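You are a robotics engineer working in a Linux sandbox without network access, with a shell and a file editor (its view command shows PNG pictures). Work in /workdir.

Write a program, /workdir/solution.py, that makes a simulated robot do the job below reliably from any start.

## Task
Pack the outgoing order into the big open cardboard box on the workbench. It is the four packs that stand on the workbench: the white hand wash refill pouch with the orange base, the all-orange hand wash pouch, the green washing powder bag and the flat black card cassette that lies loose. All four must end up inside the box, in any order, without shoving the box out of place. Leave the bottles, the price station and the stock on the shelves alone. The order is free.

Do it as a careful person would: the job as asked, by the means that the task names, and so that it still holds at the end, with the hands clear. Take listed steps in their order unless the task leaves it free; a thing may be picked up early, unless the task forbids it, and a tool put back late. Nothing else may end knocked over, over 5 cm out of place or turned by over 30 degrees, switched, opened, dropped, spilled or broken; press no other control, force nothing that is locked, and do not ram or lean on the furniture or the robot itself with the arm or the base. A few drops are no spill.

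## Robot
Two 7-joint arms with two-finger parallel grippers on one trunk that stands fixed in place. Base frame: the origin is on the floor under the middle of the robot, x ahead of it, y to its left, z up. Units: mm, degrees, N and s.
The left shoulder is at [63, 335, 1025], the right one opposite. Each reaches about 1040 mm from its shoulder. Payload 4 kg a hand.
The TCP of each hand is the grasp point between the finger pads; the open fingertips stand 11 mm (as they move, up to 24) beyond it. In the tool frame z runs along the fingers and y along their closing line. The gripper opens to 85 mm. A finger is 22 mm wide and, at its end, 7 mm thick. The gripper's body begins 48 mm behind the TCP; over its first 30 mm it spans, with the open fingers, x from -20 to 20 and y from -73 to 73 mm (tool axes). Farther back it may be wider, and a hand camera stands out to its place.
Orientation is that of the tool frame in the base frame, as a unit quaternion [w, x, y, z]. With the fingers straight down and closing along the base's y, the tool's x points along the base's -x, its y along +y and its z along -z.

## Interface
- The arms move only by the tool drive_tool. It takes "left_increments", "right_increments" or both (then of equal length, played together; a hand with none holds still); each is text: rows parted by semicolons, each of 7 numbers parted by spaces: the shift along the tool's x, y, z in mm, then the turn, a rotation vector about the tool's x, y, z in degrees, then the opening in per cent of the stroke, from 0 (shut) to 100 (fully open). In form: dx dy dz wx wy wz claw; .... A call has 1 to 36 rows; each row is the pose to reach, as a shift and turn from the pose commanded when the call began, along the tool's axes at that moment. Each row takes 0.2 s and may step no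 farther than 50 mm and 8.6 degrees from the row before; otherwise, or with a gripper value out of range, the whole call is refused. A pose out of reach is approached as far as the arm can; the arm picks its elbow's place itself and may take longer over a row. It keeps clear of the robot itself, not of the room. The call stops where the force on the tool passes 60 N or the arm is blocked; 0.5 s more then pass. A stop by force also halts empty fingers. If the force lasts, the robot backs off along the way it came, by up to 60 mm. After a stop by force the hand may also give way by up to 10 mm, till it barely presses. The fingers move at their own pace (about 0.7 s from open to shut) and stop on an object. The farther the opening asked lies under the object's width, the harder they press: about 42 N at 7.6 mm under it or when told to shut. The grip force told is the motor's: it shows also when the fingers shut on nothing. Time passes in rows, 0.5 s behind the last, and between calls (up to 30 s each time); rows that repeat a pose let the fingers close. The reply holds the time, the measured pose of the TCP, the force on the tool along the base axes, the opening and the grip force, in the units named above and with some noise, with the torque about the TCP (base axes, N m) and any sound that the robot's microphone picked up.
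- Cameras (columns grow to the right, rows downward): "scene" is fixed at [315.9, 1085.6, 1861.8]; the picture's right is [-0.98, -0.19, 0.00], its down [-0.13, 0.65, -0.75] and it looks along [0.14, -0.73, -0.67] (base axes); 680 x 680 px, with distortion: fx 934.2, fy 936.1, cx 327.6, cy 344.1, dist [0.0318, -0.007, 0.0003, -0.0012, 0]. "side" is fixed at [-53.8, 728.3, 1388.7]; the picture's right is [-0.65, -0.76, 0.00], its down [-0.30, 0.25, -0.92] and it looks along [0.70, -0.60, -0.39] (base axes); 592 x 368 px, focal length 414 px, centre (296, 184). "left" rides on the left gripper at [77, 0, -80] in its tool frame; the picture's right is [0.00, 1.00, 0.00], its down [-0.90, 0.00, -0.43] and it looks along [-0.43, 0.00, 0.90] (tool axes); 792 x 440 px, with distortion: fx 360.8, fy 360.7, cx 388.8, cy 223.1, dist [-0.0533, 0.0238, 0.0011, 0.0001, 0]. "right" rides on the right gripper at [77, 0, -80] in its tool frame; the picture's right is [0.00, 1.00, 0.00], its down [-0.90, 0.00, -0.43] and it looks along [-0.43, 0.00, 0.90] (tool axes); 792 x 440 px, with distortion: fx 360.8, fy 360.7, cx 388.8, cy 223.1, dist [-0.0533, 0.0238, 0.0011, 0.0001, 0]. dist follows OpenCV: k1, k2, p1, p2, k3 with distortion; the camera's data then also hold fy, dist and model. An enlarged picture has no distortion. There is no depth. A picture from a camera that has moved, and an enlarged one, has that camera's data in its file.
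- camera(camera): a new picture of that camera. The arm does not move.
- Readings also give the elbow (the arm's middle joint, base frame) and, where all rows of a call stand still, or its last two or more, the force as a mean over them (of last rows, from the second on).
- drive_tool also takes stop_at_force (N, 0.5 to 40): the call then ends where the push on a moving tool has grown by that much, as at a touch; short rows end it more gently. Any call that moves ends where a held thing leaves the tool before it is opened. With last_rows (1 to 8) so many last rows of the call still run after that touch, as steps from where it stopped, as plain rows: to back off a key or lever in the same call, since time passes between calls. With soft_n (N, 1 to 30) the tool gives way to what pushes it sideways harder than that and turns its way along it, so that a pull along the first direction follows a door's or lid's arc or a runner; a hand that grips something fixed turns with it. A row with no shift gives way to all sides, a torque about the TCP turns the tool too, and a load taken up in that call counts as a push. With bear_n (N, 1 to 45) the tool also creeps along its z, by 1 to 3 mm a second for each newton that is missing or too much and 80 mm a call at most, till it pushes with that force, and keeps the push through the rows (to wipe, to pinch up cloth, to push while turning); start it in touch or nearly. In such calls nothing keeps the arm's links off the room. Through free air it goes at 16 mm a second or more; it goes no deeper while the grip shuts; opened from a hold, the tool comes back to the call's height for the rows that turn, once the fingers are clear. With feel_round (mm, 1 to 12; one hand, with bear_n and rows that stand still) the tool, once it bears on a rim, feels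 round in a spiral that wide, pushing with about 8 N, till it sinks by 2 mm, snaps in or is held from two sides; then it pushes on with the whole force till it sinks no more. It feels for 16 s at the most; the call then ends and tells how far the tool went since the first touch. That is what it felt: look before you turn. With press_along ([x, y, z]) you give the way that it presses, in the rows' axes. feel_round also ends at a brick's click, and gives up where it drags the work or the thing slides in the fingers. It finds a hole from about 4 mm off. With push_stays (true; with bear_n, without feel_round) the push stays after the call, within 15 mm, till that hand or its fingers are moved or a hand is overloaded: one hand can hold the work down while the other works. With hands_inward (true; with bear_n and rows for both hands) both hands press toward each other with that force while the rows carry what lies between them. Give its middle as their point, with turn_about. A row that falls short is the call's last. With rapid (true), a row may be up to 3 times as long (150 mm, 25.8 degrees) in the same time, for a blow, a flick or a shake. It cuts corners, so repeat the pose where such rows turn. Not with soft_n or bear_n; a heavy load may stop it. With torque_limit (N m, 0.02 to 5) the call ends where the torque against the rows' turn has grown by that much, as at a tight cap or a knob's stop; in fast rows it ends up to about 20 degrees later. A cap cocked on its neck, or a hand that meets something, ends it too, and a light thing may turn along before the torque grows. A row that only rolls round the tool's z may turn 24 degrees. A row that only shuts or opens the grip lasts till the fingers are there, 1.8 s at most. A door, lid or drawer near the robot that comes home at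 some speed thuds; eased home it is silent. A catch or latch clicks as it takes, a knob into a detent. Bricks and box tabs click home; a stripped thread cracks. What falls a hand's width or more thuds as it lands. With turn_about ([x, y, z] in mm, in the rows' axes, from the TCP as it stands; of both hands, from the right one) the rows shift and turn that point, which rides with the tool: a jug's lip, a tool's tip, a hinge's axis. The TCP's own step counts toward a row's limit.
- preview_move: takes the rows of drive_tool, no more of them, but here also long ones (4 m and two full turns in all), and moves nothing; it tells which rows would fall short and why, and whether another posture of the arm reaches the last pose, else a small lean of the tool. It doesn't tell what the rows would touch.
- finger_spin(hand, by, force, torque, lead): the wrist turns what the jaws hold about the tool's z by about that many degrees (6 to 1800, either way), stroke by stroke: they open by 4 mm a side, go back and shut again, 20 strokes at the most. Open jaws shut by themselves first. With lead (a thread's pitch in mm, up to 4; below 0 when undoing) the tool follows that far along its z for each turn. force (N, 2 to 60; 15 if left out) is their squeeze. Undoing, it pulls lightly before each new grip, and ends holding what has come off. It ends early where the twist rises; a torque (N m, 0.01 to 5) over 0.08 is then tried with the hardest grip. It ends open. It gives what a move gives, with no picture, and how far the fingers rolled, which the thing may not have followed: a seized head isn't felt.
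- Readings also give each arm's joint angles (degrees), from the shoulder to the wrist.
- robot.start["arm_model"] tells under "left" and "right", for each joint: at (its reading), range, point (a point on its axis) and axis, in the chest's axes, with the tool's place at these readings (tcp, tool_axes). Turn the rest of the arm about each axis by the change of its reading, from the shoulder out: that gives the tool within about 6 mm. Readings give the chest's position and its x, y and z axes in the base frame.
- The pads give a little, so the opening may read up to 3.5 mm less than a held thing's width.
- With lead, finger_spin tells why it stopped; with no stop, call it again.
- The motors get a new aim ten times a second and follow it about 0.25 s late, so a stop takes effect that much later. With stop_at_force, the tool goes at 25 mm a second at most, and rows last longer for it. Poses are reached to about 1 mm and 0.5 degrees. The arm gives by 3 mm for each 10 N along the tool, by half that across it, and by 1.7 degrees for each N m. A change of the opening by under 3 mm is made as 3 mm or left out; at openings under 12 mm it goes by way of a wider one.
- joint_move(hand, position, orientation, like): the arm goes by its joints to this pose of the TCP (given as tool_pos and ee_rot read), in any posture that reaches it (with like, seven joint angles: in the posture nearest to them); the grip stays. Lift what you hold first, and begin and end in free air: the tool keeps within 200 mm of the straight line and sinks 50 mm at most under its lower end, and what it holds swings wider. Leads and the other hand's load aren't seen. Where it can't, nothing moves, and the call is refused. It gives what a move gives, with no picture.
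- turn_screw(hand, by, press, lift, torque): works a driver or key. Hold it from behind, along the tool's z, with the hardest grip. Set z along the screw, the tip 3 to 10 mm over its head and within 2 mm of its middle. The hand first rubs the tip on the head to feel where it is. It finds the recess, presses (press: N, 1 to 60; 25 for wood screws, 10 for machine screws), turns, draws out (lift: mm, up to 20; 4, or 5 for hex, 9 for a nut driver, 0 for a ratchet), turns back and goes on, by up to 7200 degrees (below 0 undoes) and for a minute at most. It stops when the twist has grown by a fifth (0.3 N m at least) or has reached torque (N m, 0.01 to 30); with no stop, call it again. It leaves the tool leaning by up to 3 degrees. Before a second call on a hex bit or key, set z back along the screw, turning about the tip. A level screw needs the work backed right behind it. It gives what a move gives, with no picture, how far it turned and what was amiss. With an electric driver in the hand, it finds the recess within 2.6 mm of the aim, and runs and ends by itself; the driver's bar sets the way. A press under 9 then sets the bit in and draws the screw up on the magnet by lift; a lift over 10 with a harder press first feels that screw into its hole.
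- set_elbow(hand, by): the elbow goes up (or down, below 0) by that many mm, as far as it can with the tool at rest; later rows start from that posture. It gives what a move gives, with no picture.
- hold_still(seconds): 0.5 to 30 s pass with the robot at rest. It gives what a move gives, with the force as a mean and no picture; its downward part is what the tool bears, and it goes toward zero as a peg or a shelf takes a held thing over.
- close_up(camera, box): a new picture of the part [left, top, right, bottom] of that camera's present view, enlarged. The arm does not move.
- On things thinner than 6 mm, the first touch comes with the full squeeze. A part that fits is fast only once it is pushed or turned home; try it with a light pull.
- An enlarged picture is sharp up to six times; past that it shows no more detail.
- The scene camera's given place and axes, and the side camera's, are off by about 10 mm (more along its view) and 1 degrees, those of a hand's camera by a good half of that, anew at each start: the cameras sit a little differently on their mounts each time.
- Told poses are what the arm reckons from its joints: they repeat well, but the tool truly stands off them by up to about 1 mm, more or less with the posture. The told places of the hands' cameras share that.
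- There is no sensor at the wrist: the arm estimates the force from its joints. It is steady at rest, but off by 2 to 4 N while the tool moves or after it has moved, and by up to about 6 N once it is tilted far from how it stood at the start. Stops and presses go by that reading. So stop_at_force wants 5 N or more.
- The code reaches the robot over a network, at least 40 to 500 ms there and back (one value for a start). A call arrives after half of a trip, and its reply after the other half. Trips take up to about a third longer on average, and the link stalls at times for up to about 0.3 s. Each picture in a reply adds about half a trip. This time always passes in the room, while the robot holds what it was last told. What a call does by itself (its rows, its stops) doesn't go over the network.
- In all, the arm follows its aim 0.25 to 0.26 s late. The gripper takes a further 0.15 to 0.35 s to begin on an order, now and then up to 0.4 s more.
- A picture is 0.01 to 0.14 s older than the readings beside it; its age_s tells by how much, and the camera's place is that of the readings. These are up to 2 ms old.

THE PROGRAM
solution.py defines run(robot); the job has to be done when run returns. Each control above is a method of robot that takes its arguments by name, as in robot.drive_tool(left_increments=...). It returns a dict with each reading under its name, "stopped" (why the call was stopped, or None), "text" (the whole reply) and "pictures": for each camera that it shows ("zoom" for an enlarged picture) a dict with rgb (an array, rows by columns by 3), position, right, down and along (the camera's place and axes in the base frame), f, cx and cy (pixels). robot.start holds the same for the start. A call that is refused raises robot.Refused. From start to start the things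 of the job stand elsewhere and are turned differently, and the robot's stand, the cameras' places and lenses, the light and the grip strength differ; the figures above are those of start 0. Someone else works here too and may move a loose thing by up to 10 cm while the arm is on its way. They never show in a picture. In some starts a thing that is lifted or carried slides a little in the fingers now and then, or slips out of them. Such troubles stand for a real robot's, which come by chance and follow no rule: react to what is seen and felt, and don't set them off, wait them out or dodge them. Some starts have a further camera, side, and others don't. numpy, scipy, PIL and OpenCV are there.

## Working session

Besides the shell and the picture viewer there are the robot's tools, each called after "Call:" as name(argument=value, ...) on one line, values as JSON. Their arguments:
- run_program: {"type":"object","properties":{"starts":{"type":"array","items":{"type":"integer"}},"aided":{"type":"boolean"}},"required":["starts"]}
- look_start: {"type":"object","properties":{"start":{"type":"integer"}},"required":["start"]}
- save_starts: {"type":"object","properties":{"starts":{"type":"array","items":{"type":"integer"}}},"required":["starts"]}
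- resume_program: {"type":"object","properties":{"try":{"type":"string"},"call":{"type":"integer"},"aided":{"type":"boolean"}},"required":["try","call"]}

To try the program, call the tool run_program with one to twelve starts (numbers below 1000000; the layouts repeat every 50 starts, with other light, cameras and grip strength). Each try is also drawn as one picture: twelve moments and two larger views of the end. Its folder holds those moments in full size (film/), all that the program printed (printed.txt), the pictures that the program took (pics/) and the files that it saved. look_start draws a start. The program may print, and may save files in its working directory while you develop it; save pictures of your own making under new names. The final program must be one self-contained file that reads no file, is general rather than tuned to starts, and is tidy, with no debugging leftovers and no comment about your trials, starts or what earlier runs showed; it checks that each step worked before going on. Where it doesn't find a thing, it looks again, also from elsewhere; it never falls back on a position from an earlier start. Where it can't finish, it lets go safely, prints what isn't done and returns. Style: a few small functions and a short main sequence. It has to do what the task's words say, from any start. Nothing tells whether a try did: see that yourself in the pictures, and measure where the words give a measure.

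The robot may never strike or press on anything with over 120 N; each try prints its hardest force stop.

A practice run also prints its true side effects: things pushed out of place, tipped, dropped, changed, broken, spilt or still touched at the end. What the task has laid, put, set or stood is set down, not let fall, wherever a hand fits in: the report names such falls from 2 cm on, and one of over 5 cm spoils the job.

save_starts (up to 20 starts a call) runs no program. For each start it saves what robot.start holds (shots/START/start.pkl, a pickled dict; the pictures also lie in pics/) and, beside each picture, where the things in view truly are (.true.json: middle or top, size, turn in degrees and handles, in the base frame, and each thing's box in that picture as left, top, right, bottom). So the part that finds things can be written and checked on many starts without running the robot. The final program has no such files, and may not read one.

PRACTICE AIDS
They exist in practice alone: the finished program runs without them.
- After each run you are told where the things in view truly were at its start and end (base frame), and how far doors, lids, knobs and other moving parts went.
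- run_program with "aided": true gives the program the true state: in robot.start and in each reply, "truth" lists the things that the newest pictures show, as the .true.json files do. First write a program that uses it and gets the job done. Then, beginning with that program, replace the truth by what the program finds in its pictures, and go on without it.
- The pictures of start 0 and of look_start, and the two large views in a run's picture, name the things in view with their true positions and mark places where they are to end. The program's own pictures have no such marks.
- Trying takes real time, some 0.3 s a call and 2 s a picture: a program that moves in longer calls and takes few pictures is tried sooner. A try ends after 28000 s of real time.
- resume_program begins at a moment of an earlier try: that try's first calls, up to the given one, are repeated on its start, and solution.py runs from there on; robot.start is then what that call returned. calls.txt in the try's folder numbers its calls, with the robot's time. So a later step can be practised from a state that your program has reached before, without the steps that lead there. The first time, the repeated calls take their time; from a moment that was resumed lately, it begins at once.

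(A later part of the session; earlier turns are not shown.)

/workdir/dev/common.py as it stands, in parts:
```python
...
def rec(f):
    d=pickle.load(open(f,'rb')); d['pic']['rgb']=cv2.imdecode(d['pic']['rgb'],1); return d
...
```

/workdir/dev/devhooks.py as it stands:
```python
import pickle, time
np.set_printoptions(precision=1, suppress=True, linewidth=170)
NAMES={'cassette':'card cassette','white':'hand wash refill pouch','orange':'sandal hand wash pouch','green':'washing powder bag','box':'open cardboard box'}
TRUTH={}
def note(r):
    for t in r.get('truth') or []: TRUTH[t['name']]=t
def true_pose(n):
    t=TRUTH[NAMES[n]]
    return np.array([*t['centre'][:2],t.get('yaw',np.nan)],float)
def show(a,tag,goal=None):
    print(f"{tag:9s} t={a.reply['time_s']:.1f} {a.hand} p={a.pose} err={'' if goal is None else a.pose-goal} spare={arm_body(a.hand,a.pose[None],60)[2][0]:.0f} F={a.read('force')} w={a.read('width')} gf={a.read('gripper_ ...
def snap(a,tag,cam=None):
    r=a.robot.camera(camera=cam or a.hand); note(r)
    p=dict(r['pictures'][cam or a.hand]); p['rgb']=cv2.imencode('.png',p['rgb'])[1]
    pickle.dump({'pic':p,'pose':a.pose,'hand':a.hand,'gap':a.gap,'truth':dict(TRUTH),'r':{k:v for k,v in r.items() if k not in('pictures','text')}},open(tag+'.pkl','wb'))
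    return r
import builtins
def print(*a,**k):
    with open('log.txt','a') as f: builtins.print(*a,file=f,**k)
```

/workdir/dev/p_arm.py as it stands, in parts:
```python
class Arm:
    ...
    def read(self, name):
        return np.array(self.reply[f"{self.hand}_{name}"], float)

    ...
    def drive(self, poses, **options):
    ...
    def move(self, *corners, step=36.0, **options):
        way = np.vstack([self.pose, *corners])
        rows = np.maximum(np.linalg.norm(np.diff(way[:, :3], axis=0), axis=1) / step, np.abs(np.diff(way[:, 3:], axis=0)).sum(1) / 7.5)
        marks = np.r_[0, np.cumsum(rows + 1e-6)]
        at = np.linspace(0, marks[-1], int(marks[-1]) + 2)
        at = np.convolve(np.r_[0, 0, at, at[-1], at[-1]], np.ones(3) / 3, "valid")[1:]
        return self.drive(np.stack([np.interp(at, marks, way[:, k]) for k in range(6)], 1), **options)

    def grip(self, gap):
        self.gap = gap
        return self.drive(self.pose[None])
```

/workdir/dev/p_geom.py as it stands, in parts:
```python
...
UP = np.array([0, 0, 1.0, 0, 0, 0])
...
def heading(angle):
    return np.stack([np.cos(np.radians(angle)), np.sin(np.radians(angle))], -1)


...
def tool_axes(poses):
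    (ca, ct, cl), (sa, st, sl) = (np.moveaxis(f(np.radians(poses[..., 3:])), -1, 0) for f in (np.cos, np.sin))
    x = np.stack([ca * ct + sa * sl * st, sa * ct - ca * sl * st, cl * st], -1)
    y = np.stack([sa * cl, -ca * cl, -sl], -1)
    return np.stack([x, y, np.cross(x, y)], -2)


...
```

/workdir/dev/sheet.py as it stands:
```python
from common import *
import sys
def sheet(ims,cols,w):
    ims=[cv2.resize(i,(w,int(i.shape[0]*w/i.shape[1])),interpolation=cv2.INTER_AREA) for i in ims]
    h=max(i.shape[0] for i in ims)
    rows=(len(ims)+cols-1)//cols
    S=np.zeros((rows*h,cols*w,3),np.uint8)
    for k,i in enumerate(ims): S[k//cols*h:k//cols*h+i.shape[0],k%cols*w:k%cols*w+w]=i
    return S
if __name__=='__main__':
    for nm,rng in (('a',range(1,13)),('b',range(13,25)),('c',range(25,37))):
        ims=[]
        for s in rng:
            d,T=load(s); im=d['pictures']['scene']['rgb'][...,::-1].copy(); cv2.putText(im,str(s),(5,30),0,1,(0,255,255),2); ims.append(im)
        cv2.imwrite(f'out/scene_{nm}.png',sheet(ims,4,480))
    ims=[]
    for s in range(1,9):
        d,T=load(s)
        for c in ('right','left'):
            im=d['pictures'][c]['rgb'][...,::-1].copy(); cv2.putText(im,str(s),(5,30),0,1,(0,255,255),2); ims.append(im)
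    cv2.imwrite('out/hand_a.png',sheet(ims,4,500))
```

```bash
cd /workdir; f(){ sed 's/ q=\[[^]]*\]//; s/err=\[[^]]*\]//' $1 | cut -c1-210; }; for s in 1 4; do echo "#### $s"; f runs/011_start$s/log.txt | grep -B8 -A3 STOPPED | grep -v '^ \[' ; grep MOVED runs/011_start$s/log.txt; done; grep -H MOVED runs/011*/log.txt; grep -H STOPPED runs/011*/log.txt | cut -c1-150; for s in 6 10 11; do echo "#### $s"; f runs/011_start$s/log.txt | sed -n '/== green/,/IN/p' ; done
```

```text
#### 1
hover     t=133.0 right p=[ 780.5 -439.1 1030.4   -4.1   25.4   -0.1]  spare=74 F=[-0.5 -0.4 -0.7] w=85.1 gf=0.1 stop=None
grasp     t=135.1 right p=[ 779.3 -439.9  954.9   -3.6   25.    -0. ]  spare=81 F=[ 0.  -0.6  0. ] w=60.5 gf=0.0 stop=None
shut      t=137.1 right p=[ 778.9 -439.8  954.9   -3.6   24.7   -0. ] err= spare=81 F=[-0.7  0.1  0.1] w=1.9 gf=17.7 stop=None
high      t=139.5 right p=[ 753.9 -435.1 1117.1   -4.1   28.    -0.5]  spare=68 F=[-0.5 -1.1  0.2] w=0.0 gf=18.2 stop=stopped in row 9 (right hand): the held thing left the tool; the commanded pose is now the m
      {'centre': [754.0, -426.0, 871.0], 'top_z': 984.0}
STOPPED stopped in row 9 (right hand): the held thing left the tool; the commanded pose is now the measured one
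      {'name': 'hand wash refill pouch', 'centre': [756.0, -430.0, 871.0], 'corners': [[815.0, -420.0, 968.0], [746.0, -394.0, 839.0], [695.0, -447.0, 981.0], [775.0, -459.0, 854.0]], 'top_z': 983.0}
GIVEUP 104.71668383889912 -406.3845667908466
END 150.0 [589. -45.   9.] [589. -45.   9.]
#### 4
hover     t=115.5 right p=[ 448.8 -298.  1031.5   62.9   31.6    1.7]  spare=62 F=[ 0.  -0.2  0.6] w=85.2 gf=0.1 stop=None
grasp     t=118.4 right p=[ 450.1 -297.9  957.    63.1   32.     1.6]  spare=50 F=[-1.9  1.5  1.6] w=60.4 gf=0.0 stop=None
shut      t=121.3 right p=[ 450.3 -297.6  957.9   63.1   31.9    1.4] err= spare=51 F=[-2.   0.1 -0.8] w=1.6 gf=33.0 stop=None
high      t=123.3 right p=[ 452.4 -299.1 1050.4   63.    31.7    1.8]  spare=64 F=[-1.9  1.8 -0.3] w=0.0 gf=29.6 stop=stopped in row 5 (right hand): the held thing left the tool; the commanded pose is now the m
      {'centre': [453.0, -301.0, 871.0], 'top_z': 983.0}
STOPPED stopped in row 5 (right hand): the held thing left the tool; the commanded pose is now the measured one
      {'name': 'sandal hand wash pouch', 'centre': [453.0, -301.0, 871.0], 'corners': [[479.0, -326.0, 807.0], [489.0, -244.0, 982.0], [430.0, -265.0, 808.0], [422.0, -360.0, 983.0]], 'top_z': 983.0}
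GIVEUP 119.2841460460197 443.14928918150355
plan 0.14555592307486986 0
runs/011_start2/log.txt:MOVED [599. 353. -78.] [593. 284. -79.]
runs/011_start1/log.txt:STOPPED stopped in row 9 (right hand): the held thing left the tool; the commanded pose is now the measured one
runs/011_start4/log.txt:STOPPED stopped in row 5 (right hand): the held thing left the tool; the commanded pose is now the measured one
#### 6
== green [669. 506. 159.] [  2.  25.   2.   5.  -9.   1.  27. -24. -43.  -1.  21. -10.  38.   4.] 
 [[ 668.8  505.6  950.   -21.    24.8    1. ]
 [ 677.4  508.   990.   -21.    24.8    1. ]
 [ 677.3  507.8 1220.   -21.    25.6    1.6]
 [ 710.4   56.9 1220.   -66.2   26.2   16.7]
 [ 746.    42.6  995.   -66.2   23.4   14.2]
 [ 746.    42.6  955.   -66.2   23.4   14.2]]
hover     t=66.3 left p=[ 669.   506.4 1025.6  -21.3   25.2    1. ]  spare=101 F=[1.9 0.6 0.5] w=85.3 gf=0.0 stop=None
grasp     t=68.5 left p=[669.2 506.2 949.4 -21.1  24.7   1. ]  spare=80 F=[2.3 0.2 1. ] w=60.3 gf=0.0 stop=None
shut      t=71.2 left p=[668.8 506.  950.4 -21.   24.8   1.6] err= spare=78 F=[4.  1.  3.5] w=1.5 gf=38.2 stop=None
high      t=75.2 left p=[ 680.   508.6 1219.5  -20.9   25.     1. ]  spare=13 F=[  1.5   1.  -11.2] w=1.5 gf=37.7 stop=None
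      {'centre': [691.0, 505.0, 1127.0], 'top_z': 1245.0}
over      t=81.2 left p=[ 710.1   56.5 1219.5  -66.1   26.1   17.2]  spare=15 F=[  2.2  -0.2 -10.1] w=1.5 gf=37.8 stop=None
      {'centre': [722.0, 55.0, 1129.0], 'top_z': 1244.0}
near      t=84.8 left p=[745.   42.6 994.1 -66.3  23.7  14.1]  spare=79 F=[  2.6   0.2 -11. ] w=2.0 gf=37.3 stop=None
      {'centre': [753.0, 43.0, 904.0], 'top_z': 1016.0}
down      t=87.8 left p=[746.1  42.1 965.1 -66.5  23.3  14.3]  spare=84 F=[ 1.7  0.3 -6.4] w=2.0 gf=37.4 stop=stopped in row 10 (left hand): the force on the tool changed by as much as was asked; the commanded 
  IN  [751.8  45.2 -66.2] {'centre': [735.0, 67.0, 1133.0], 'top_z': 1255.0}
#### 10
== green [849. 420. -89.] [ 21.  14.  23.  -5.  54.  10.  13.  49. 101.   2.   3.  -1.  16.  19.] 
 [[ 838.7  419.8  950.    91.    14.4  -22.8]
 [ 785.5  414.   990.    91.    14.4  -22.8]
 [ 781.2  413.9 1220.    91.    15.3  -32.3]
 [ 588.     5.4 1220.    69.    12.7  -20.9]
 [ 609.    -5.9  995.    69.    16.3   -2.5]
 [ 609.    -5.9  955.    69.    16.3   -2.5]]
hover     t=64.5 left p=[ 838.8  421.1 1024.    91.3   14.7  -22.7]  spare=14 F=[0.  0.1 3.1] w=85.1 gf=0.1 stop=None
grasp     t=66.5 left p=[839.  419.2 950.4  91.   14.2 -23. ]  spare=41 F=[0.5 0.8 1.9] w=60.4 gf=0.0 stop=None
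shut      t=68.5 left p=[839.1 419.6 950.7  90.7  14.6 -23. ] err= spare=41 F=[-0.4  1.7  2.9] w=2.3 gf=35.2 stop=None
high      t=72.7 left p=[ 782.1  415.  1220.1   91.2   14.8  -32.2]  spare=13 F=[-1.4  0.  -8.9] w=2.0 gf=33.5 stop=None
      {'centre': [800.0, 411.0, 1129.0], 'top_z': 1242.0}
over      t=78.5 left p=[ 587.3    5.3 1219.1   68.9   13.   -21. ]  spare=16 F=[ 0.4  1.1 -8.1] w=2.0 gf=34.6 stop=None
      {'centre': [599.0, 12.0, 1124.0], 'top_z': 1240.0}
near      t=81.7 left p=[608.8  -6.5 995.4  69.1  16.3  -2.7]  spare=26 F=[ -0.5   1.  -10.8] w=1.7 gf=34.2 stop=None
      {'centre': [616.0, 7.0, 897.0], 'top_z': 1016.0}
down      t=84.2 left p=[608.6  -5.8 974.1  69.   16.4  -2.5]  spare=33 F=[ 1.   1.  -2.5] w=1.7 gf=34.5 stop=stopped in row 8 (left hand): the force on the tool changed by as much as was asked; the commanded p
  IN  [610.1  -6.3  69. ] {'centre': [684.0, -26.0, 834.0], 'top_z': 883.0}
#### 11
== green [712. 386.  76.] [ -7.  26.   6.   4.  -0.   8. -70.  52.  39.  -2.  11.  -3.  29.   6.] 
 [[ 709.5  386.6  950.    76.    25.7   -5.7]
 [ 709.7  386.6  990.    76.    25.7   -5.7]
 [ 706.3  387.5 1220.    76.    28.4  -13.6]
 [ 703.5   65.4 1220.    16.1   28.4  -11.2]
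 [ 730.5   52.5  995.    16.1   23.5   -7.2]
 [ 730.5   52.5  955.    16.1   23.5   -7.2]]
hover     t=62.3 left p=[ 708.7  386.9 1025.7   75.8   25.8   -5.7]  spare=71 F=[0.2 1.8 1.1] w=85.3 gf=0.2 stop=None
grasp     t=64.1 left p=[708.8 386.6 949.2  76.3  25.8  -5.6]  spare=65 F=[-1.1  1.5  2.1] w=60.5 gf=0.0 stop=None
shut      t=66.0 left p=[709.7 386.4 949.3  76.2  25.7  -6. ] err= spare=65 F=[ 0.1 -0.6  0.7] w=1.4 gf=37.2 stop=None
high      t=69.4 left p=[ 707.9  386.7 1219.7   75.7   28.2  -12.9]  spare=10 F=[  0.6   0.8 -10.1] w=1.4 gf=37.3 stop=None
      {'centre': [711.0, 389.0, 1135.0], 'top_z': 1245.0}
over      t=73.0 left p=[ 703.9   65.4 1219.1   16.2   28.5  -11.2]  spare=14 F=[  1.3  -0.1 -10.8] w=1.4 gf=37.4 stop=None
      {'centre': [708.0, 60.0, 1132.0], 'top_z': 1243.0}
near      t=76.8 left p=[732.5  53.3 996.1  16.   23.6  -7.4]  spare=72 F=[ 0.5  0.4 -9.7] w=1.4 gf=36.7 stop=None
      {'centre': [738.0, 51.0, 906.0], 'top_z': 1017.0}
down      t=79.6 left p=[730.6  52.4 964.5  15.7  23.7  -7.6]  spare=86 F=[ 0.1  0.3 -4.3] w=1.4 gf=36.6 stop=stopped in row 11 (left hand): the force on the tool changed by as much as was asked; the commanded 
  IN  [731.4  49.4  16.1] {'centre': [710.0, 37.0, 1127.0], 'top_z': 1252.0}
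```

```bash
cd /workdir/dev; cat > v2.py <<'EOF'
from common import *
from sheet import sheet
import sys
ims=[]
for f in sys.argv[2:]:
    im=rec(f)['pic']['rgb'][...,::-1].copy(); cv2.putText(im,f[-40:],(5,22),0,0.7,(0,255,255),2); ims.append(im)
c=int(sys.argv[1])
cv2.imwrite('out/v2.png',sheet(ims,c,min(792,1800//c)))
EOF
python v2.py 3 ../runs/011_start6/{carry_green_near,in_green}_2.pkl ../runs/011_start6/high_orange_3.pkl ../runs/011_start10/{carry_green_near,in_green}_2.pkl ../runs/011_start10/final.pkl ../runs/011_start11/{carry_green_near,in_green}_2.pkl ../runs/011_start11/final.pkl
```

```text
(no output)
```

View /workdir/dev/out/v2.png

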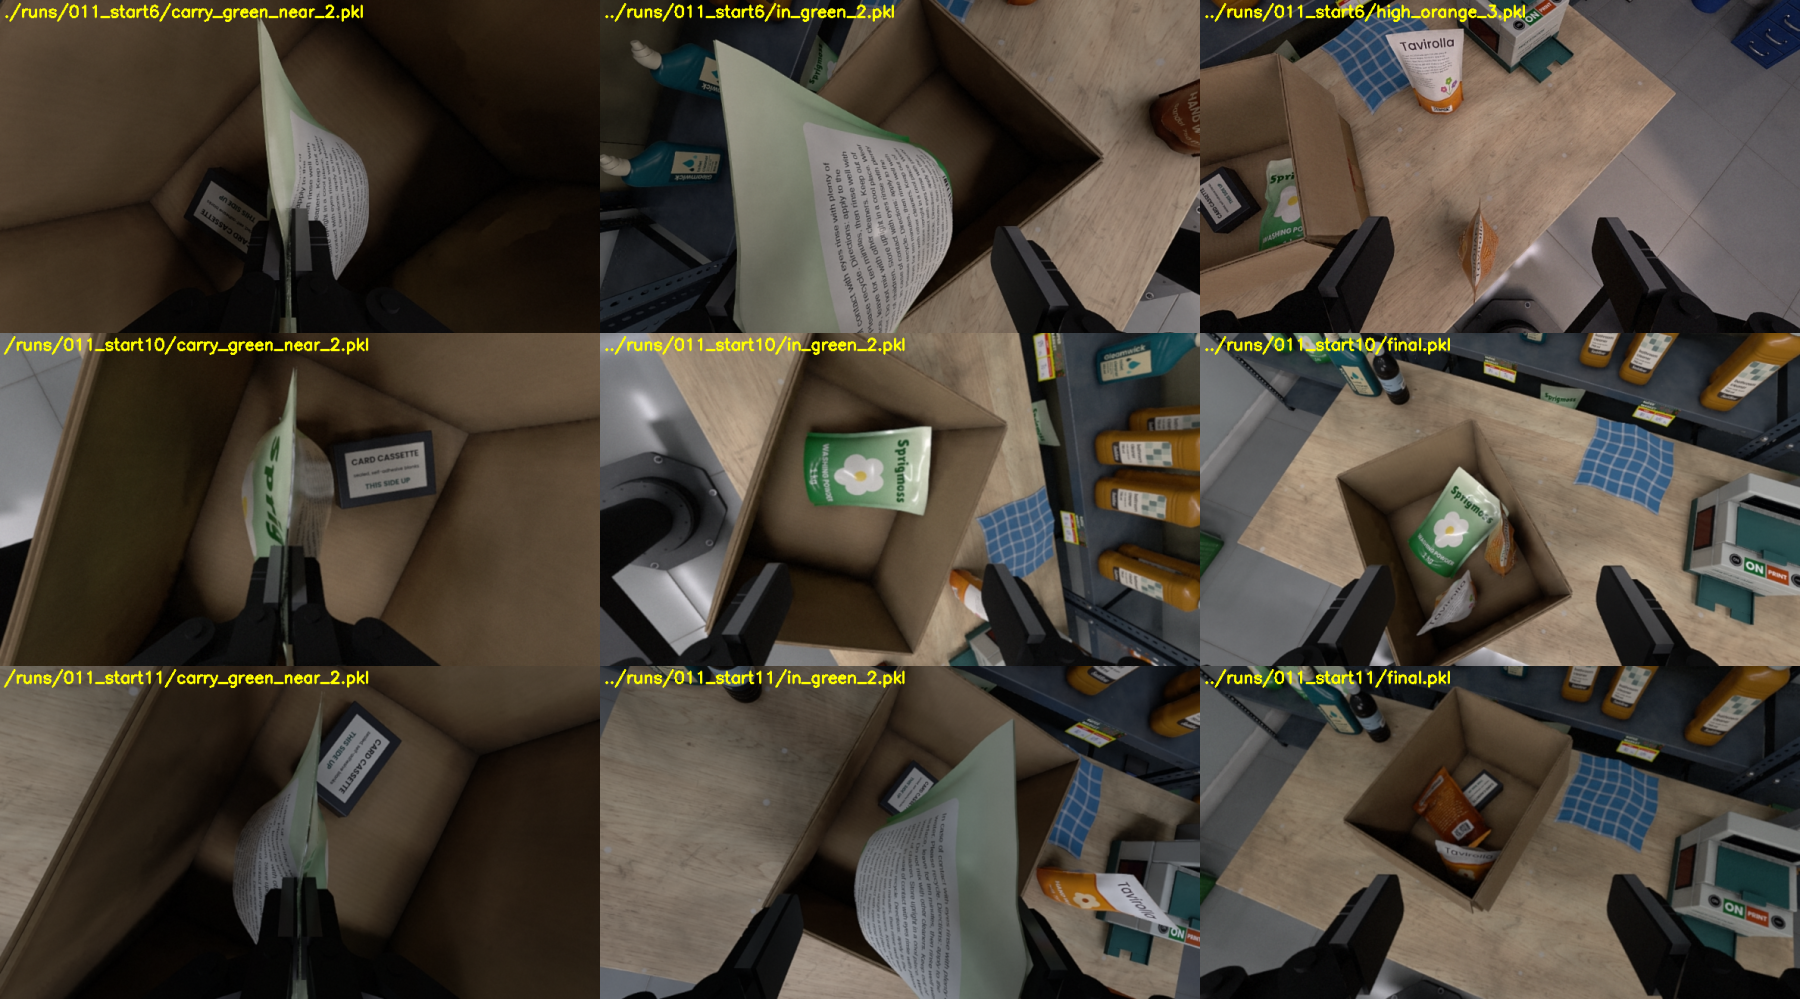

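View /workdir/runs/011_start11/film.png

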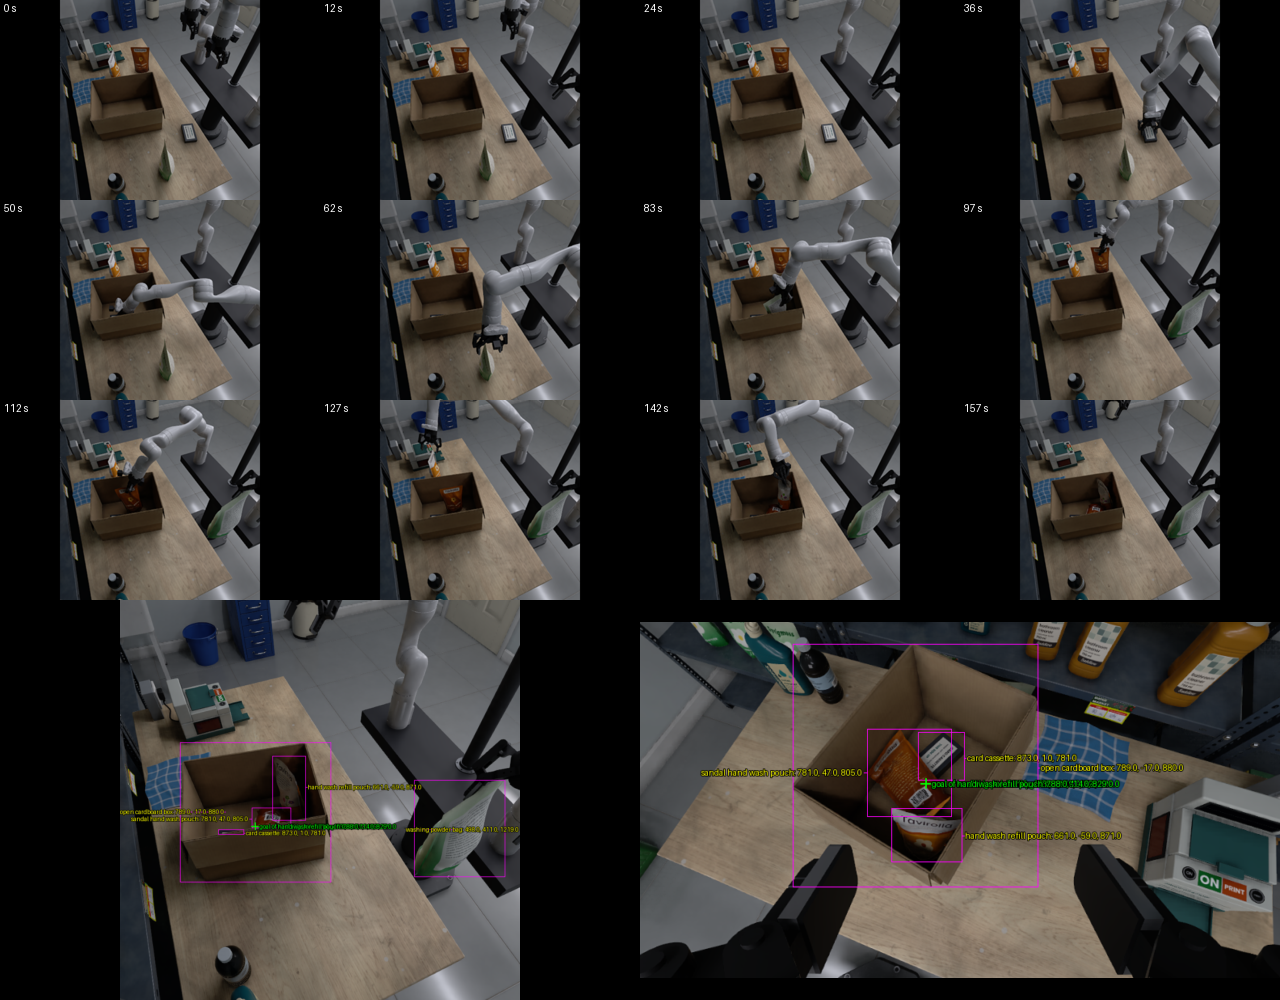

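```bash
cd /workdir; for s in 1 2 3 4 5 6 7 8 9 10 11 12; do echo -n "$s: "; grep -E '^shut' runs/011_start$s/log.txt | sed 's/.* w=\([0-9.]*\) gf=\([0-9.]*\).*/\1,\2/' | tr '\n' ' '; grep -E '^  IN' runs/011_start$s/log.txt | sed "s/.*'centre': \[[^,]*, [^,]*, \([0-9.]*\)\].*/\1/" | tr '\n' ' '; grep -E '^down' runs/011_start$s/log.txt | sed "s/.*err=\[ *[^ ]* *[^ ]* *\([^ ]*\) .*/\1/" | tr '\n' ' '; echo; done; sed -n 28,46p runs/011_start11/calls.txt
```

```text
1: 73.9,22.7 3.5,19.9 1.9,18.0 1.9,17.7 781.0 875.0 877.0 3.8 17.7 19.3 
2: 73.9,20.6 4.4,19.3 2.3,16.1 3.1,17.2 781.0 875.0 877.0 877.0 1.5 17.1 10.1 6.1 
3: 74.2,31.3 1.4,26.2 1.4,26.3 1.4,26.9 781.0 875.0 877.0 877.0 0.6 3.6 5.6 10.8 
4: 74.0,37.7 1.9,32.9 1.6,33.0 1.6,32.9 781.0 875.0 877.0 1.7 16.1 24.6 
5: 74.0,33.6 1.6,29.2 1.9,28.8 1.9,29.1 781.0 875.0 877.0 877.0 1.9 38.4 8.8 21.7 
6: 74.1,42.3 1.5,38.2 1.5,37.6 1.5,37.6 781.0 1133.0 881.0 923.0 2.5 10.1 24.1 46.1 
7: 74.1,41.4 1.9,36.1 1.5,36.4 1.5,36.3 781.0 875.0 877.0 877.0 1.4 13.7 20.9 14.9 
8: 74.0,31.8 1.6,25.3 1.6,26.4 2.0,26.8 781.0 875.0 877.0 877.0 3.4 -8.3 3.1 11.4 
9: 74.1,39.5 2.3,35.0 1.6,34.9 1.6,34.2 781.0 875.0 877.0 877.0 1.6 6.9 7.9 9.7 
10: 73.9,39.3 2.3,35.2 1.7,34.4 1.7,34.1 781.0 834.0 877.0 877.0 2. 19.1 -3.2 22.5 
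11: 74.2,42.3 1.4,37.2 1.4,36.6 1.4,37.5 781.0 1127.0 877.0 871.0 1.4 9.5 11.5 -5.9 
12: 73.9,25.2 2.8,22.3 2.0,21.6 2.5,20.5 781.0 875.0 877.0 877.0 1.9 15.6 2.8 5.7 
28 54.8 s drive_tool
29 55.6 s drive_tool
30 55.6 s camera
31 60.0 s drive_tool
32 60.1 s camera
33 62.3 s drive_tool
34 62.3 s camera
35 64.1 s drive_tool
36 66.0 s drive_tool
37 69.4 s drive_tool
38 69.4 s camera
39 73.0 s drive_tool
40 73.1 s camera
41 76.8 s drive_tool
42 76.9 s camera
43 79.6 s drive_tool
44 81.6 s drive_tool
45 83.0 s drive_tool
46 85.3 s drive_tool
```

```bash
cd /workdir/dev; cat > e6.py <<'EOF'
def tr(n):
    t=TRUTH[NAMES[n]]; return {k:v for k,v in t.items() if k in('centre','yaw','tilt','top_z')}
def run(robot):
    a=Arm(robot,'left'); a.gap=60
    g=a.pose
    for gap in (3,2.5,2,1.5,1,.5,0,0,0):
        a.grip(gap); print('gap',gap,a.read('width'),a.read('gripper_force'))
        a.move(g+60*UP,step=20); snap(a,'x'); print('   up',a.read('width'),a.read('gripper_force'),a.read('force'),tr('green'),a.reply['stopped'])
        a.move(g+3*UP,step=10); a.grip(60); a.move(g+60*UP,step=20); snap(a,'x'); print('   free',a.read('force'),tr('green'))
        t=TRUTH[NAMES['green']]
        if t['centre'][2]>880: break
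        g[:2]+=np.array(t['centre'][:2])-(g[:2]+heading(g[3]+90)*g[5]*.45)
        a.move(g+60*UP,g,step=20)
EOF
cat p_geom.py p_plan.py p_arm.py devhooks.py e6.py > ../solution.py
```

```text
(no output)
```

Call:
resume_program(try="011_start11", call=35, aided=true)

```text
start 11: the program ran to its end; ended at 175 s after 72 calls; force stops 0; side effects: none; picture: runs/012_start11/film.png
truly, at the start (base frame, mm): card cassette middle [495.0, 254.0, 775.0], turned -106.0 degrees; open cardboard box middle [790.0, -15.0, 880.0], turned -11.0 degrees; sandal hand wash pouch middle [563.0, -397.0, 872.0], turned 158.0 degrees; washing powder bag middle [712.0, 386.0, 870.0], turned 76.0 degrees; hand wash refill pouch middle [782.0, -390.0, 872.0], turned -116.0 degrees
truly, at the end (base frame, mm): card cassette middle [868.0, 0.0, 781.0], turned 159.0 degrees; open cardboard box middle [790.0, -15.0, 880.0], turned -11.0 degrees; sandal hand wash pouch middle [563.0, -397.0, 872.0], turned 158.0 degrees; washing powder bag middle [734.0, 418.0, 867.0]; hand wash refill pouch middle [782.0, -390.0, 872.0], turned -116.0 degrees; bottle cap middle [959.0, 486.0, 970.0], turned -80.0 degrees; bottle cap middle [970.0, 370.0, 942.0], turned -110.0 degrees; toilet cleaner bottle middle [960.0, 480.0, 861.0], turned -80.0 degrees; disinfectant bottle middle [970.0, 370.0, 853.0], turned -110.0 degrees
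truly, parts that move: left workbench drawer slides from 0 (shut) to 475 (open) mm: 0 at the start, 0 to 0 on the way, 0 at the end; middle workbench drawer slides from 0 (shut) to 475 (open) mm: 0 at the start, 0 to 0 on the way, 0 at the end
```

```bash
cd /workdir; cut -c1-200 runs/012_start11/log.txt
```

```text
gap 3 5.8 15.8
   up 4.7 14.8 [-0.3  0.6 -8.9] {'centre': [715.0, 390.0, 926.0], 'top_z': 1039.0} None
   free [0.8 0.1 0.6] {'centre': [716.0, 393.0, 869.0], 'top_z': 979.0}
gap 2.5 2.5 26.8
   up 3.2 27.5 [-0.8  0.3 -9.5] {'centre': [717.0, 400.0, 927.0], 'top_z': 1044.0} None
   free [-0.7 -0.1  0.3] {'centre': [715.0, 398.0, 869.0], 'top_z': 979.0}
gap 2 1.4 37.3
   up 1.1 36.9 [ 0.5  0.2 -9.9] {'centre': [716.0, 402.0, 922.0], 'top_z': 1035.0} None
   free [ 0.  -0.2  2.5] {'centre': [721.0, 409.0, 869.0], 'top_z': 979.0}
gap 1.5 1.4 37.3
   up 1.4 37.2 [-0.1  0.3 -9.1] {'centre': [718.0, 408.0, 924.0], 'top_z': 1037.0} None
   free [0.5 0.  0.2] {'centre': [728.0, 426.0, 869.0], 'top_z': 979.0}
gap 1 1.4 19.6
   up 2.5 19.4 [-0.1  1.2 -8.6] {'centre': [728.0, 422.0, 915.0], 'top_z': 1020.0} None
   free [-0.9  0.3  0.7] {'centre': [730.0, 411.0, 867.0], 'top_z': 964.0}
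gap 0.5 1.4 36.9
   up 1.4 37.2 [ 0.   0.8 -9.2] {'centre': [732.0, 409.0, 921.0], 'top_z': 1020.0} None
   free [ 1.3  0.9 -0.1] {'centre': [734.0, 413.0, 867.0], 'top_z': 964.0}
gap 0 1.4 37.8
   up 1.4 37.2 [-0.3  0.2 -9.5] {'centre': [734.0, 415.0, 922.0], 'top_z': 1021.0} None
   free [0.3 1.  1.9] {'centre': [730.0, 422.0, 867.0], 'top_z': 964.0}
gap 0 1.4 37.1
   up 1.4 38.1 [  0.1  -0.9 -10. ] {'centre': [731.0, 421.0, 921.0], 'top_z': 1019.0} None
   free [0.1 0.4 0.7] {'centre': [731.0, 425.0, 867.0], 'top_z': 964.0}
gap 0 1.4 37.7
   up 1.4 37.7 [ 0.7 -1.1 -9.3] {'centre': [733.0, 427.0, 918.0], 'top_z': 1017.0} None
   free [-0.3 -0.2  1.2] {'centre': [734.0, 418.0, 867.0], 'top_z': 964.0}
```

```bash
cd /workdir/dev; cat > e6.py <<'EOF'
def tr(n):
    t=TRUTH[NAMES[n]]; return {k:v for k,v in t.items() if k in('centre','yaw','tilt','top_z')}
def run(robot):
    a=Arm(robot,'left'); a.gap=0
    g=a.pose
    def st(tag): snap(a,tag); print(tag,a.read('width'),a.read('gripper_force'),a.read('force'),tr('green'),a.reply['stopped'])
    st('a0')
    a.grip(15); st('a1')
    a.grip(50); st('a2')
    a.move(g+15*UP,step=20); st('a3')
    a.move(g+35*UP,step=20); st('a4')
    a.move(g+80*UP,step=20); st('a5')
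EOF
cat p_geom.py p_plan.py p_arm.py devhooks.py e6.py > ../solution.py
```

```text
(no output)
```

Call:
resume_program(try="011_start11", call=43, aided=true)

```text
start 11: the program ran to its end; ended at 88 s after 11 calls; force stops 0; side effects: none; picture: runs/013_start11/film.png
truly, at the start (base frame, mm): card cassette middle [495.0, 254.0, 775.0], turned -106.0 degrees; open cardboard box middle [790.0, -15.0, 880.0], turned -11.0 degrees; sandal hand wash pouch middle [563.0, -397.0, 872.0], turned 158.0 degrees; washing powder bag middle [712.0, 386.0, 870.0], turned 76.0 degrees; hand wash refill pouch middle [782.0, -390.0, 872.0], turned -116.0 degrees
truly, at the end (base frame, mm): card cassette middle [868.0, 0.0, 781.0], turned 159.0 degrees; open cardboard box middle [790.0, -15.0, 880.0], turned -11.0 degrees; sandal hand wash pouch middle [563.0, -397.0, 872.0], turned 158.0 degrees; washing powder bag middle [734.0, 54.0, 875.0]; hand wash refill pouch middle [782.0, -390.0, 872.0], turned -116.0 degrees; bottle cap middle [970.0, 370.0, 942.0], turned -110.0 degrees
```

```bash
cd /workdir; cut -c1-200 runs/013_start11/log.txt; cd dev; python v2.py 3 ../runs/013_start11/a?.pkl
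```

```text
a0 1.4 36.9 [ 0.1  0.3 -4.3] {'centre': [736.0, 51.0, 876.0], 'top_z': 986.0} stopped in row 11 (left hand): the force on the tool changed by as much as was asked; the commanded pose now lies on the r
a1 14.8 0.1 [ 0.  -0.2  1. ] {'centre': [736.0, 51.0, 875.0], 'top_z': 985.0} None
a2 50.0 0.1 [-1.2  0.2  0.9] {'centre': [735.0, 52.0, 875.0], 'top_z': 985.0} None
a3 50.0 0.1 [0.8 0.5 0.6] {'centre': [735.0, 53.0, 875.0], 'top_z': 985.0} None
a4 50.0 0.1 [-0.1 -1.2  0.6] {'centre': [734.0, 53.0, 875.0], 'top_z': 985.0} None
a5 50.0 0.0 [ 1.  -0.1  0. ] {'centre': [734.0, 54.0, 875.0], 'top_z': 985.0} None
```

View /workdir/dev/out/v2.png

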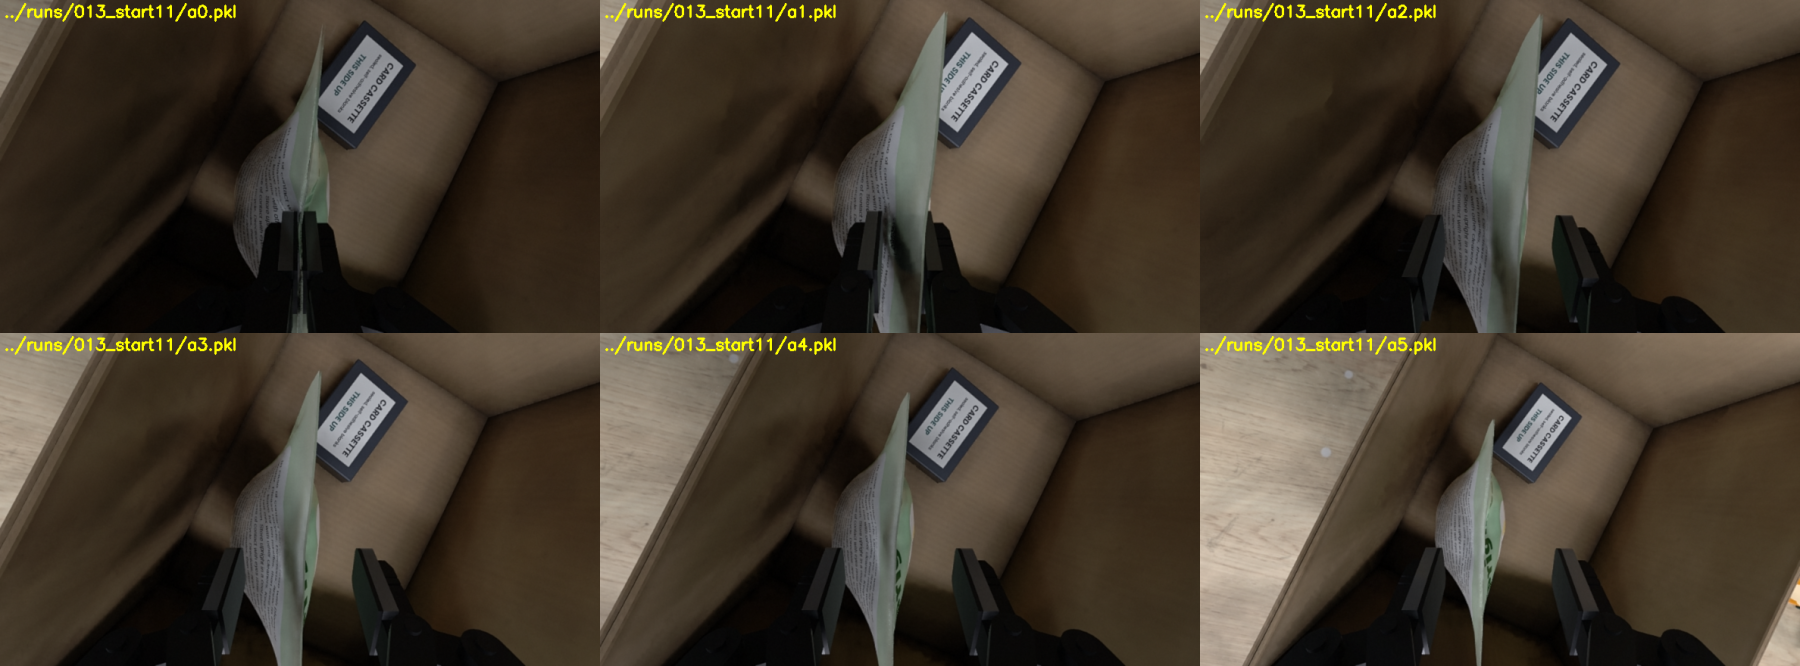

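```bash
cd /workdir/dev; sed -i "s/    st('a0')/    pass/; s/    a.grip(15); st('a1')/    pass/" e6.py; cat p_geom.py p_plan.py p_arm.py devhooks.py e6.py > ../solution.py
```

```text
(no output)
```

Call:
resume_program(try="011_start11", call=43, aided=true)

```text
start 11: the program ran to its end; ended at 87 s after 8 calls; force stops 0; side effects: none; picture: runs/014_start11/film.png
truly, at the start (base frame, mm): card cassette middle [495.0, 254.0, 775.0], turned -106.0 degrees; open cardboard box middle [790.0, -15.0, 880.0], turned -11.0 degrees; sandal hand wash pouch middle [563.0, -397.0, 872.0], turned 158.0 degrees; washing powder bag middle [712.0, 386.0, 870.0], turned 76.0 degrees; hand wash refill pouch middle [782.0, -390.0, 872.0], turned -116.0 degrees
truly, at the end (base frame, mm): card cassette middle [868.0, 0.0, 781.0], turned 159.0 degrees; open cardboard box middle [790.0, -15.0, 880.0], turned -11.0 degrees; sandal hand wash pouch middle [563.0, -397.0, 872.0], turned 158.0 degrees; washing powder bag middle [734.0, 54.0, 875.0]; hand wash refill pouch middle [782.0, -390.0, 872.0], turned -116.0 degrees; bottle cap middle [970.0, 370.0, 942.0], turned -110.0 degrees; disinfectant bottle middle [970.0, 370.0, 853.0], turned -110.0 degrees
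```

Call:
resume_program(try="011_start6", call=43, aided=true)

```text
start 6: the program ran to its end; ended at 95 s after 8 calls; force stops 0; side effects: powder is still touched; picture: runs/015_start6/film.png
truly, at the start (base frame, mm): card cassette middle [456.0, 290.0, 775.0], turned -36.0 degrees; open cardboard box middle [785.0, 60.0, 880.0], turned -114.0 degrees; sandal hand wash pouch middle [427.0, -189.0, 872.0], turned 136.0 degrees; washing powder bag middle [669.0, 506.0, 870.0], turned 159.0 degrees; hand wash refill pouch middle [731.0, -352.0, 872.0], turned 57.0 degrees
truly, at the end (base frame, mm): card cassette middle [848.0, 121.0, 781.0], turned -8.0 degrees; open cardboard box middle [785.0, 60.0, 880.0], turned -114.0 degrees; sandal hand wash pouch middle [427.0, -189.0, 872.0], turned 136.0 degrees; washing powder bag middle [766.0, 47.0, 949.0]; hand wash refill pouch middle [731.0, -352.0, 872.0], turned 57.0 degrees; bottle cap middle [920.0, 370.0, 942.0], turned -110.0 degrees; disinfectant price card middle [1097.0, -57.0, 1183.0], turned -90.0 degrees; disinfectant bottle middle [920.0, 370.0, 853.0], turned -110.0 degrees; small toilet cleaner price card middle [1097.0, 101.0, 801.0], turned -90.0 degrees; floor cleaner price card middle [1097.0, 254.0, 1183.0], turned -90.0 degrees
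truly, parts that move: middle workbench drawer slides from 0 (shut) to 475 (open) mm: 0 at the start, 0 to 0 on the way, 0 at the end
```

```bash
cd /workdir; cut -c1-120 runs/014_start11/log.txt runs/015_start6/log.txt; cd dev; python v2.py 4 ../runs/014_start11/a?.pkl ../runs/015_start6/a?.pkl
```

```text
a2 50.4 0.1 [-0.6  0.5  1.7] {'centre': [736.0, 51.0, 875.0], 'top_z': 985.0} None
a3 50.4 0.0 [ 0.5 -0.3 -0.2] {'centre': [735.0, 53.0, 875.0], 'top_z': 985.0} None
a4 50.4 0.0 [0.5 0.5 0.1] {'centre': [734.0, 53.0, 875.0], 'top_z': 985.0} None
a5 50.4 0.1 [ 0.2 -1.9  0.1] {'centre': [734.0, 54.0, 875.0], 'top_z': 985.0} None
a2 50.0 0.0 [ 2.2  0.5 -2.2] {'centre': [760.0, 46.0, 876.0], 'top_z': 989.0} None
a3 49.6 0.0 [  2.    0.2 -11.6] {'centre': [769.0, 47.0, 881.0], 'top_z': 1003.0} None
a4 49.6 0.1 [  1.9   1.3 -11.1] {'centre': [766.0, 45.0, 904.0], 'top_z': 1026.0} None
a5 49.6 0.1 [  1.7   0.6 -12.2] {'centre': [765.0, 46.0, 949.0], 'top_z': 1072.0} None
```

View /workdir/dev/out/v2.png

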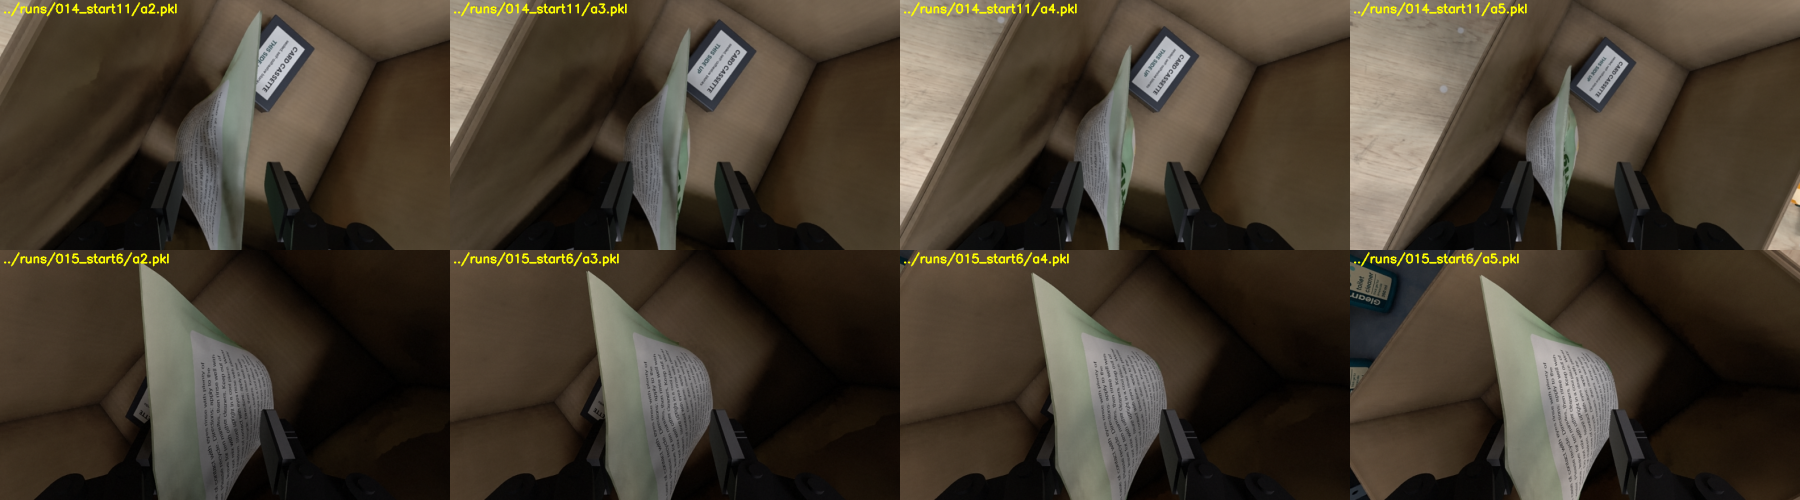

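```bash
cd /workdir/dev; cat > e6.py <<'EOF'
def tr(n):
    t=TRUTH[NAMES[n]]; return {k:v for k,v in t.items() if k in('centre','yaw','tilt','top_z')}
def run(robot):
    a=Arm(robot,'left'); a.gap=0
    g=a.pose; X,Y,Z=[np.r_[v,0,0,0] for v in tool_axes(g)]
    def st(tag):
        a.move(g+30*UP,step=15); snap(a,tag); print(tag,a.read('width'),a.read('gripper_force'),a.read('force'),tr('green'),a.reply['stopped']); f=a.read('force')[2]>-5; 
        if not f: a.move(g-10*UP,step=15)
        return f
    a.grip(12); a.grip(50)
    if st('a1'): return
    a.grip(12); a.grip(50)
    if st('a2'): return
    a.grip(85)
    if st('a3'): return
    a.grip(30); a.move(g+[0,0,-10,25,0,0],g+[0,0,-10,-25,0,0],g)
    if st('a4'): return
    a.move(g+[0,0,-10,0,20,0],g+[0,0,-10,0,-20,0],g)
    if st('a5'): return
    a.move(g+[0,0,-10,0,0,20],g+[0,0,-10,0,0,-30],g)
    if st('a6'): return
    a.move(g-25*UP,g)
    if st('a7'): return
    a.drive(np.array([g+35*UP,g,g+35*UP,g,g+35*UP,g]))
    if st('a8'): return
EOF
cat p_geom.py p_plan.py p_arm.py devhooks.py e6.py > ../solution.py
```

```text
(no output)
```

Call:
resume_program(try="011_start6", call=43, aided=true)

```text
start 6: the program ran to its end; ended at 101 s after 9 calls; force stops 0; side effects: none; picture: runs/016_start6/film.png
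truly, at the start (base frame, mm): card cassette middle [456.0, 290.0, 775.0], turned -36.0 degrees; open cardboard box middle [785.0, 60.0, 880.0], turned -114.0 degrees; sandal hand wash pouch middle [427.0, -189.0, 872.0], turned 136.0 degrees; washing powder bag middle [669.0, 506.0, 870.0], turned 159.0 degrees; hand wash refill pouch middle [731.0, -352.0, 872.0], turned 57.0 degrees
truly, at the end (base frame, mm): card cassette middle [848.0, 121.0, 781.0], turned -8.0 degrees; open cardboard box middle [785.0, 60.0, 880.0], turned -114.0 degrees; sandal hand wash pouch middle [427.0, -189.0, 872.0], turned 136.0 degrees; washing powder bag middle [767.0, 45.0, 875.0]; hand wash refill pouch middle [731.0, -352.0, 872.0], turned 57.0 degrees; bottle cap middle [920.0, 370.0, 942.0], turned -110.0 degrees; disinfectant bottle middle [920.0, 370.0, 853.0], turned -110.0 degrees; small toilet cleaner price card middle [1097.0, 101.0, 801.0], turned -90.0 degrees; disinfectant price card middle [1097.0, -57.0, 1183.0], turned -90.0 degrees
```

```bash
cd /workdir; cut -c1-120 runs/016_start6/log.txt; cd dev; python v2.py 4 ../runs/016_start6/a?.pkl
```

```text
a1 49.1 0.0 [  0.7   0.2 -11.6] {'centre': [764.0, 44.0, 891.0], 'top_z': 1016.0} None
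a2 50.4 0.1 [ 1.7 -0.4 -0.3] {'centre': [767.0, 45.0, 875.0], 'top_z': 985.0} None
```

```bash
cd /workdir/dev; cat > e6.py <<'EOF'
def run(robot):
    hand='left' if abs(robot.start['left_width']-60)<3 else 'right'
    a=Arm(robot,hand); a.gap=60
    g=a.pose
    for gap in (5,4,3.5,3,3,2.7,2.5,2.5,2.2,2,1.5,1,0):
        a.grip(gap); w,f=a.read('width'),a.read('gripper_force'); a.reply=robot.hold_still(seconds=1); print(hand,'gap',gap,w,f,a.read('width'),a.read('gripper_force'))
        a.grip(40)
    a.grip(0)
    for gap in (2,3,3.5,4,3,2):
        a.grip(gap); print(hand,'from shut',gap,a.read('width'),a.read('gripper_force'))
EOF
cat p_geom.py p_plan.py p_arm.py devhooks.py e6.py > ../solution.py; sed -n 50,58p ../runs/011_start6/calls.txt; grep -E '^grasp' ../runs/011_start6/log.txt ../runs/011_start12/log.txt | cut -c1-60;  sed -n 33,36p ../runs/011_start12/calls.txt
```

```text
50 103.1 s drive_tool
51 103.3 s camera
52 105.7 s drive_tool
53 105.9 s camera
54 107.9 s drive_tool
55 109.9 s drive_tool
56 113.1 s drive_tool
57 113.3 s camera
58 118.2 s drive_tool
../runs/011_start6/log.txt:grasp     t=36.4 left p=[466.5 28
../runs/011_start6/log.txt:grasp     t=68.5 left p=[669.2 50
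../runs/011_start6/log.txt:grasp     t=107.9 right p=[ 428.6
../runs/011_start6/log.txt:grasp     t=140.6 right p=[ 727.7
../runs/011_start12/log.txt:grasp     t=42.3 left p=[522.7 4
../runs/011_start12/log.txt:grasp     t=79.1 left p=[669.1 4
../runs/011_start12/log.txt:grasp     t=123.7 right p=[ 539.
../runs/011_start12/log.txt:grasp     t=164.9 right p=[ 757.
33 76.2 s drive_tool
34 76.7 s camera
35 79.1 s drive_tool
36 81.8 s drive_tool
```

Call:
resume_program(try="011_start6", call=35)

```text
start 6: the program ran to its end; ended at 144 s after 46 calls; force stops 0; side effects: powder is still touched; picture: runs/017_start6/film.png
truly, at the start (base frame, mm): card cassette middle [456.0, 290.0, 775.0], turned -36.0 degrees; open cardboard box middle [785.0, 60.0, 880.0], turned -114.0 degrees; sandal hand wash pouch middle [427.0, -189.0, 872.0], turned 136.0 degrees; washing powder bag middle [669.0, 506.0, 870.0], turned 159.0 degrees; hand wash refill pouch middle [731.0, -352.0, 872.0], turned 57.0 degrees
truly, at the end (base frame, mm): card cassette middle [848.0, 121.0, 781.0], turned -8.0 degrees; open cardboard box middle [785.0, 60.0, 880.0], turned -114.0 degrees; sandal hand wash pouch middle [427.0, -189.0, 872.0], turned 136.0 degrees; washing powder bag middle [668.0, 506.0, 868.0]; hand wash refill pouch middle [731.0, -352.0, 872.0], turned 57.0 degrees; bottle cap middle [909.0, 486.0, 970.0], turned -80.0 degrees; toilet cleaner bottle middle [910.0, 480.0, 861.0], turned -80.0 degrees; bottle cap middle [920.0, 370.0, 942.0], turned -110.0 degrees; disinfectant bottle middle [920.0, 370.0, 853.0], turned -110.0 degrees
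truly, parts that move: middle workbench drawer slides from 0 (shut) to 475 (open) mm: 0 at the start, 0 to 0 on the way, 0 at the end
```

Call:
resume_program(try="011_start6", call=54)

```text
start 6: the program ran to its end; ended at 188 s after 46 calls; force stops 0; side effects: handwash is still touched; picture: runs/018_start6/film.png
truly, at the start (base frame, mm): card cassette middle [456.0, 290.0, 775.0], turned -36.0 degrees; open cardboard box middle [785.0, 60.0, 880.0], turned -114.0 degrees; sandal hand wash pouch middle [427.0, -189.0, 872.0], turned 136.0 degrees; washing powder bag middle [669.0, 506.0, 870.0], turned 159.0 degrees; hand wash refill pouch middle [731.0, -352.0, 872.0], turned 57.0 degrees
truly, at the end (base frame, mm): card cassette middle [846.0, 119.0, 781.0], turned -1.0 degrees; open cardboard box middle [774.0, 64.0, 880.0], turned -114.0 degrees; sandal hand wash pouch middle [431.0, -191.0, 872.0]; washing powder bag middle [729.0, 5.0, 796.0]; hand wash refill pouch middle [731.0, -352.0, 872.0], turned 57.0 degrees
```

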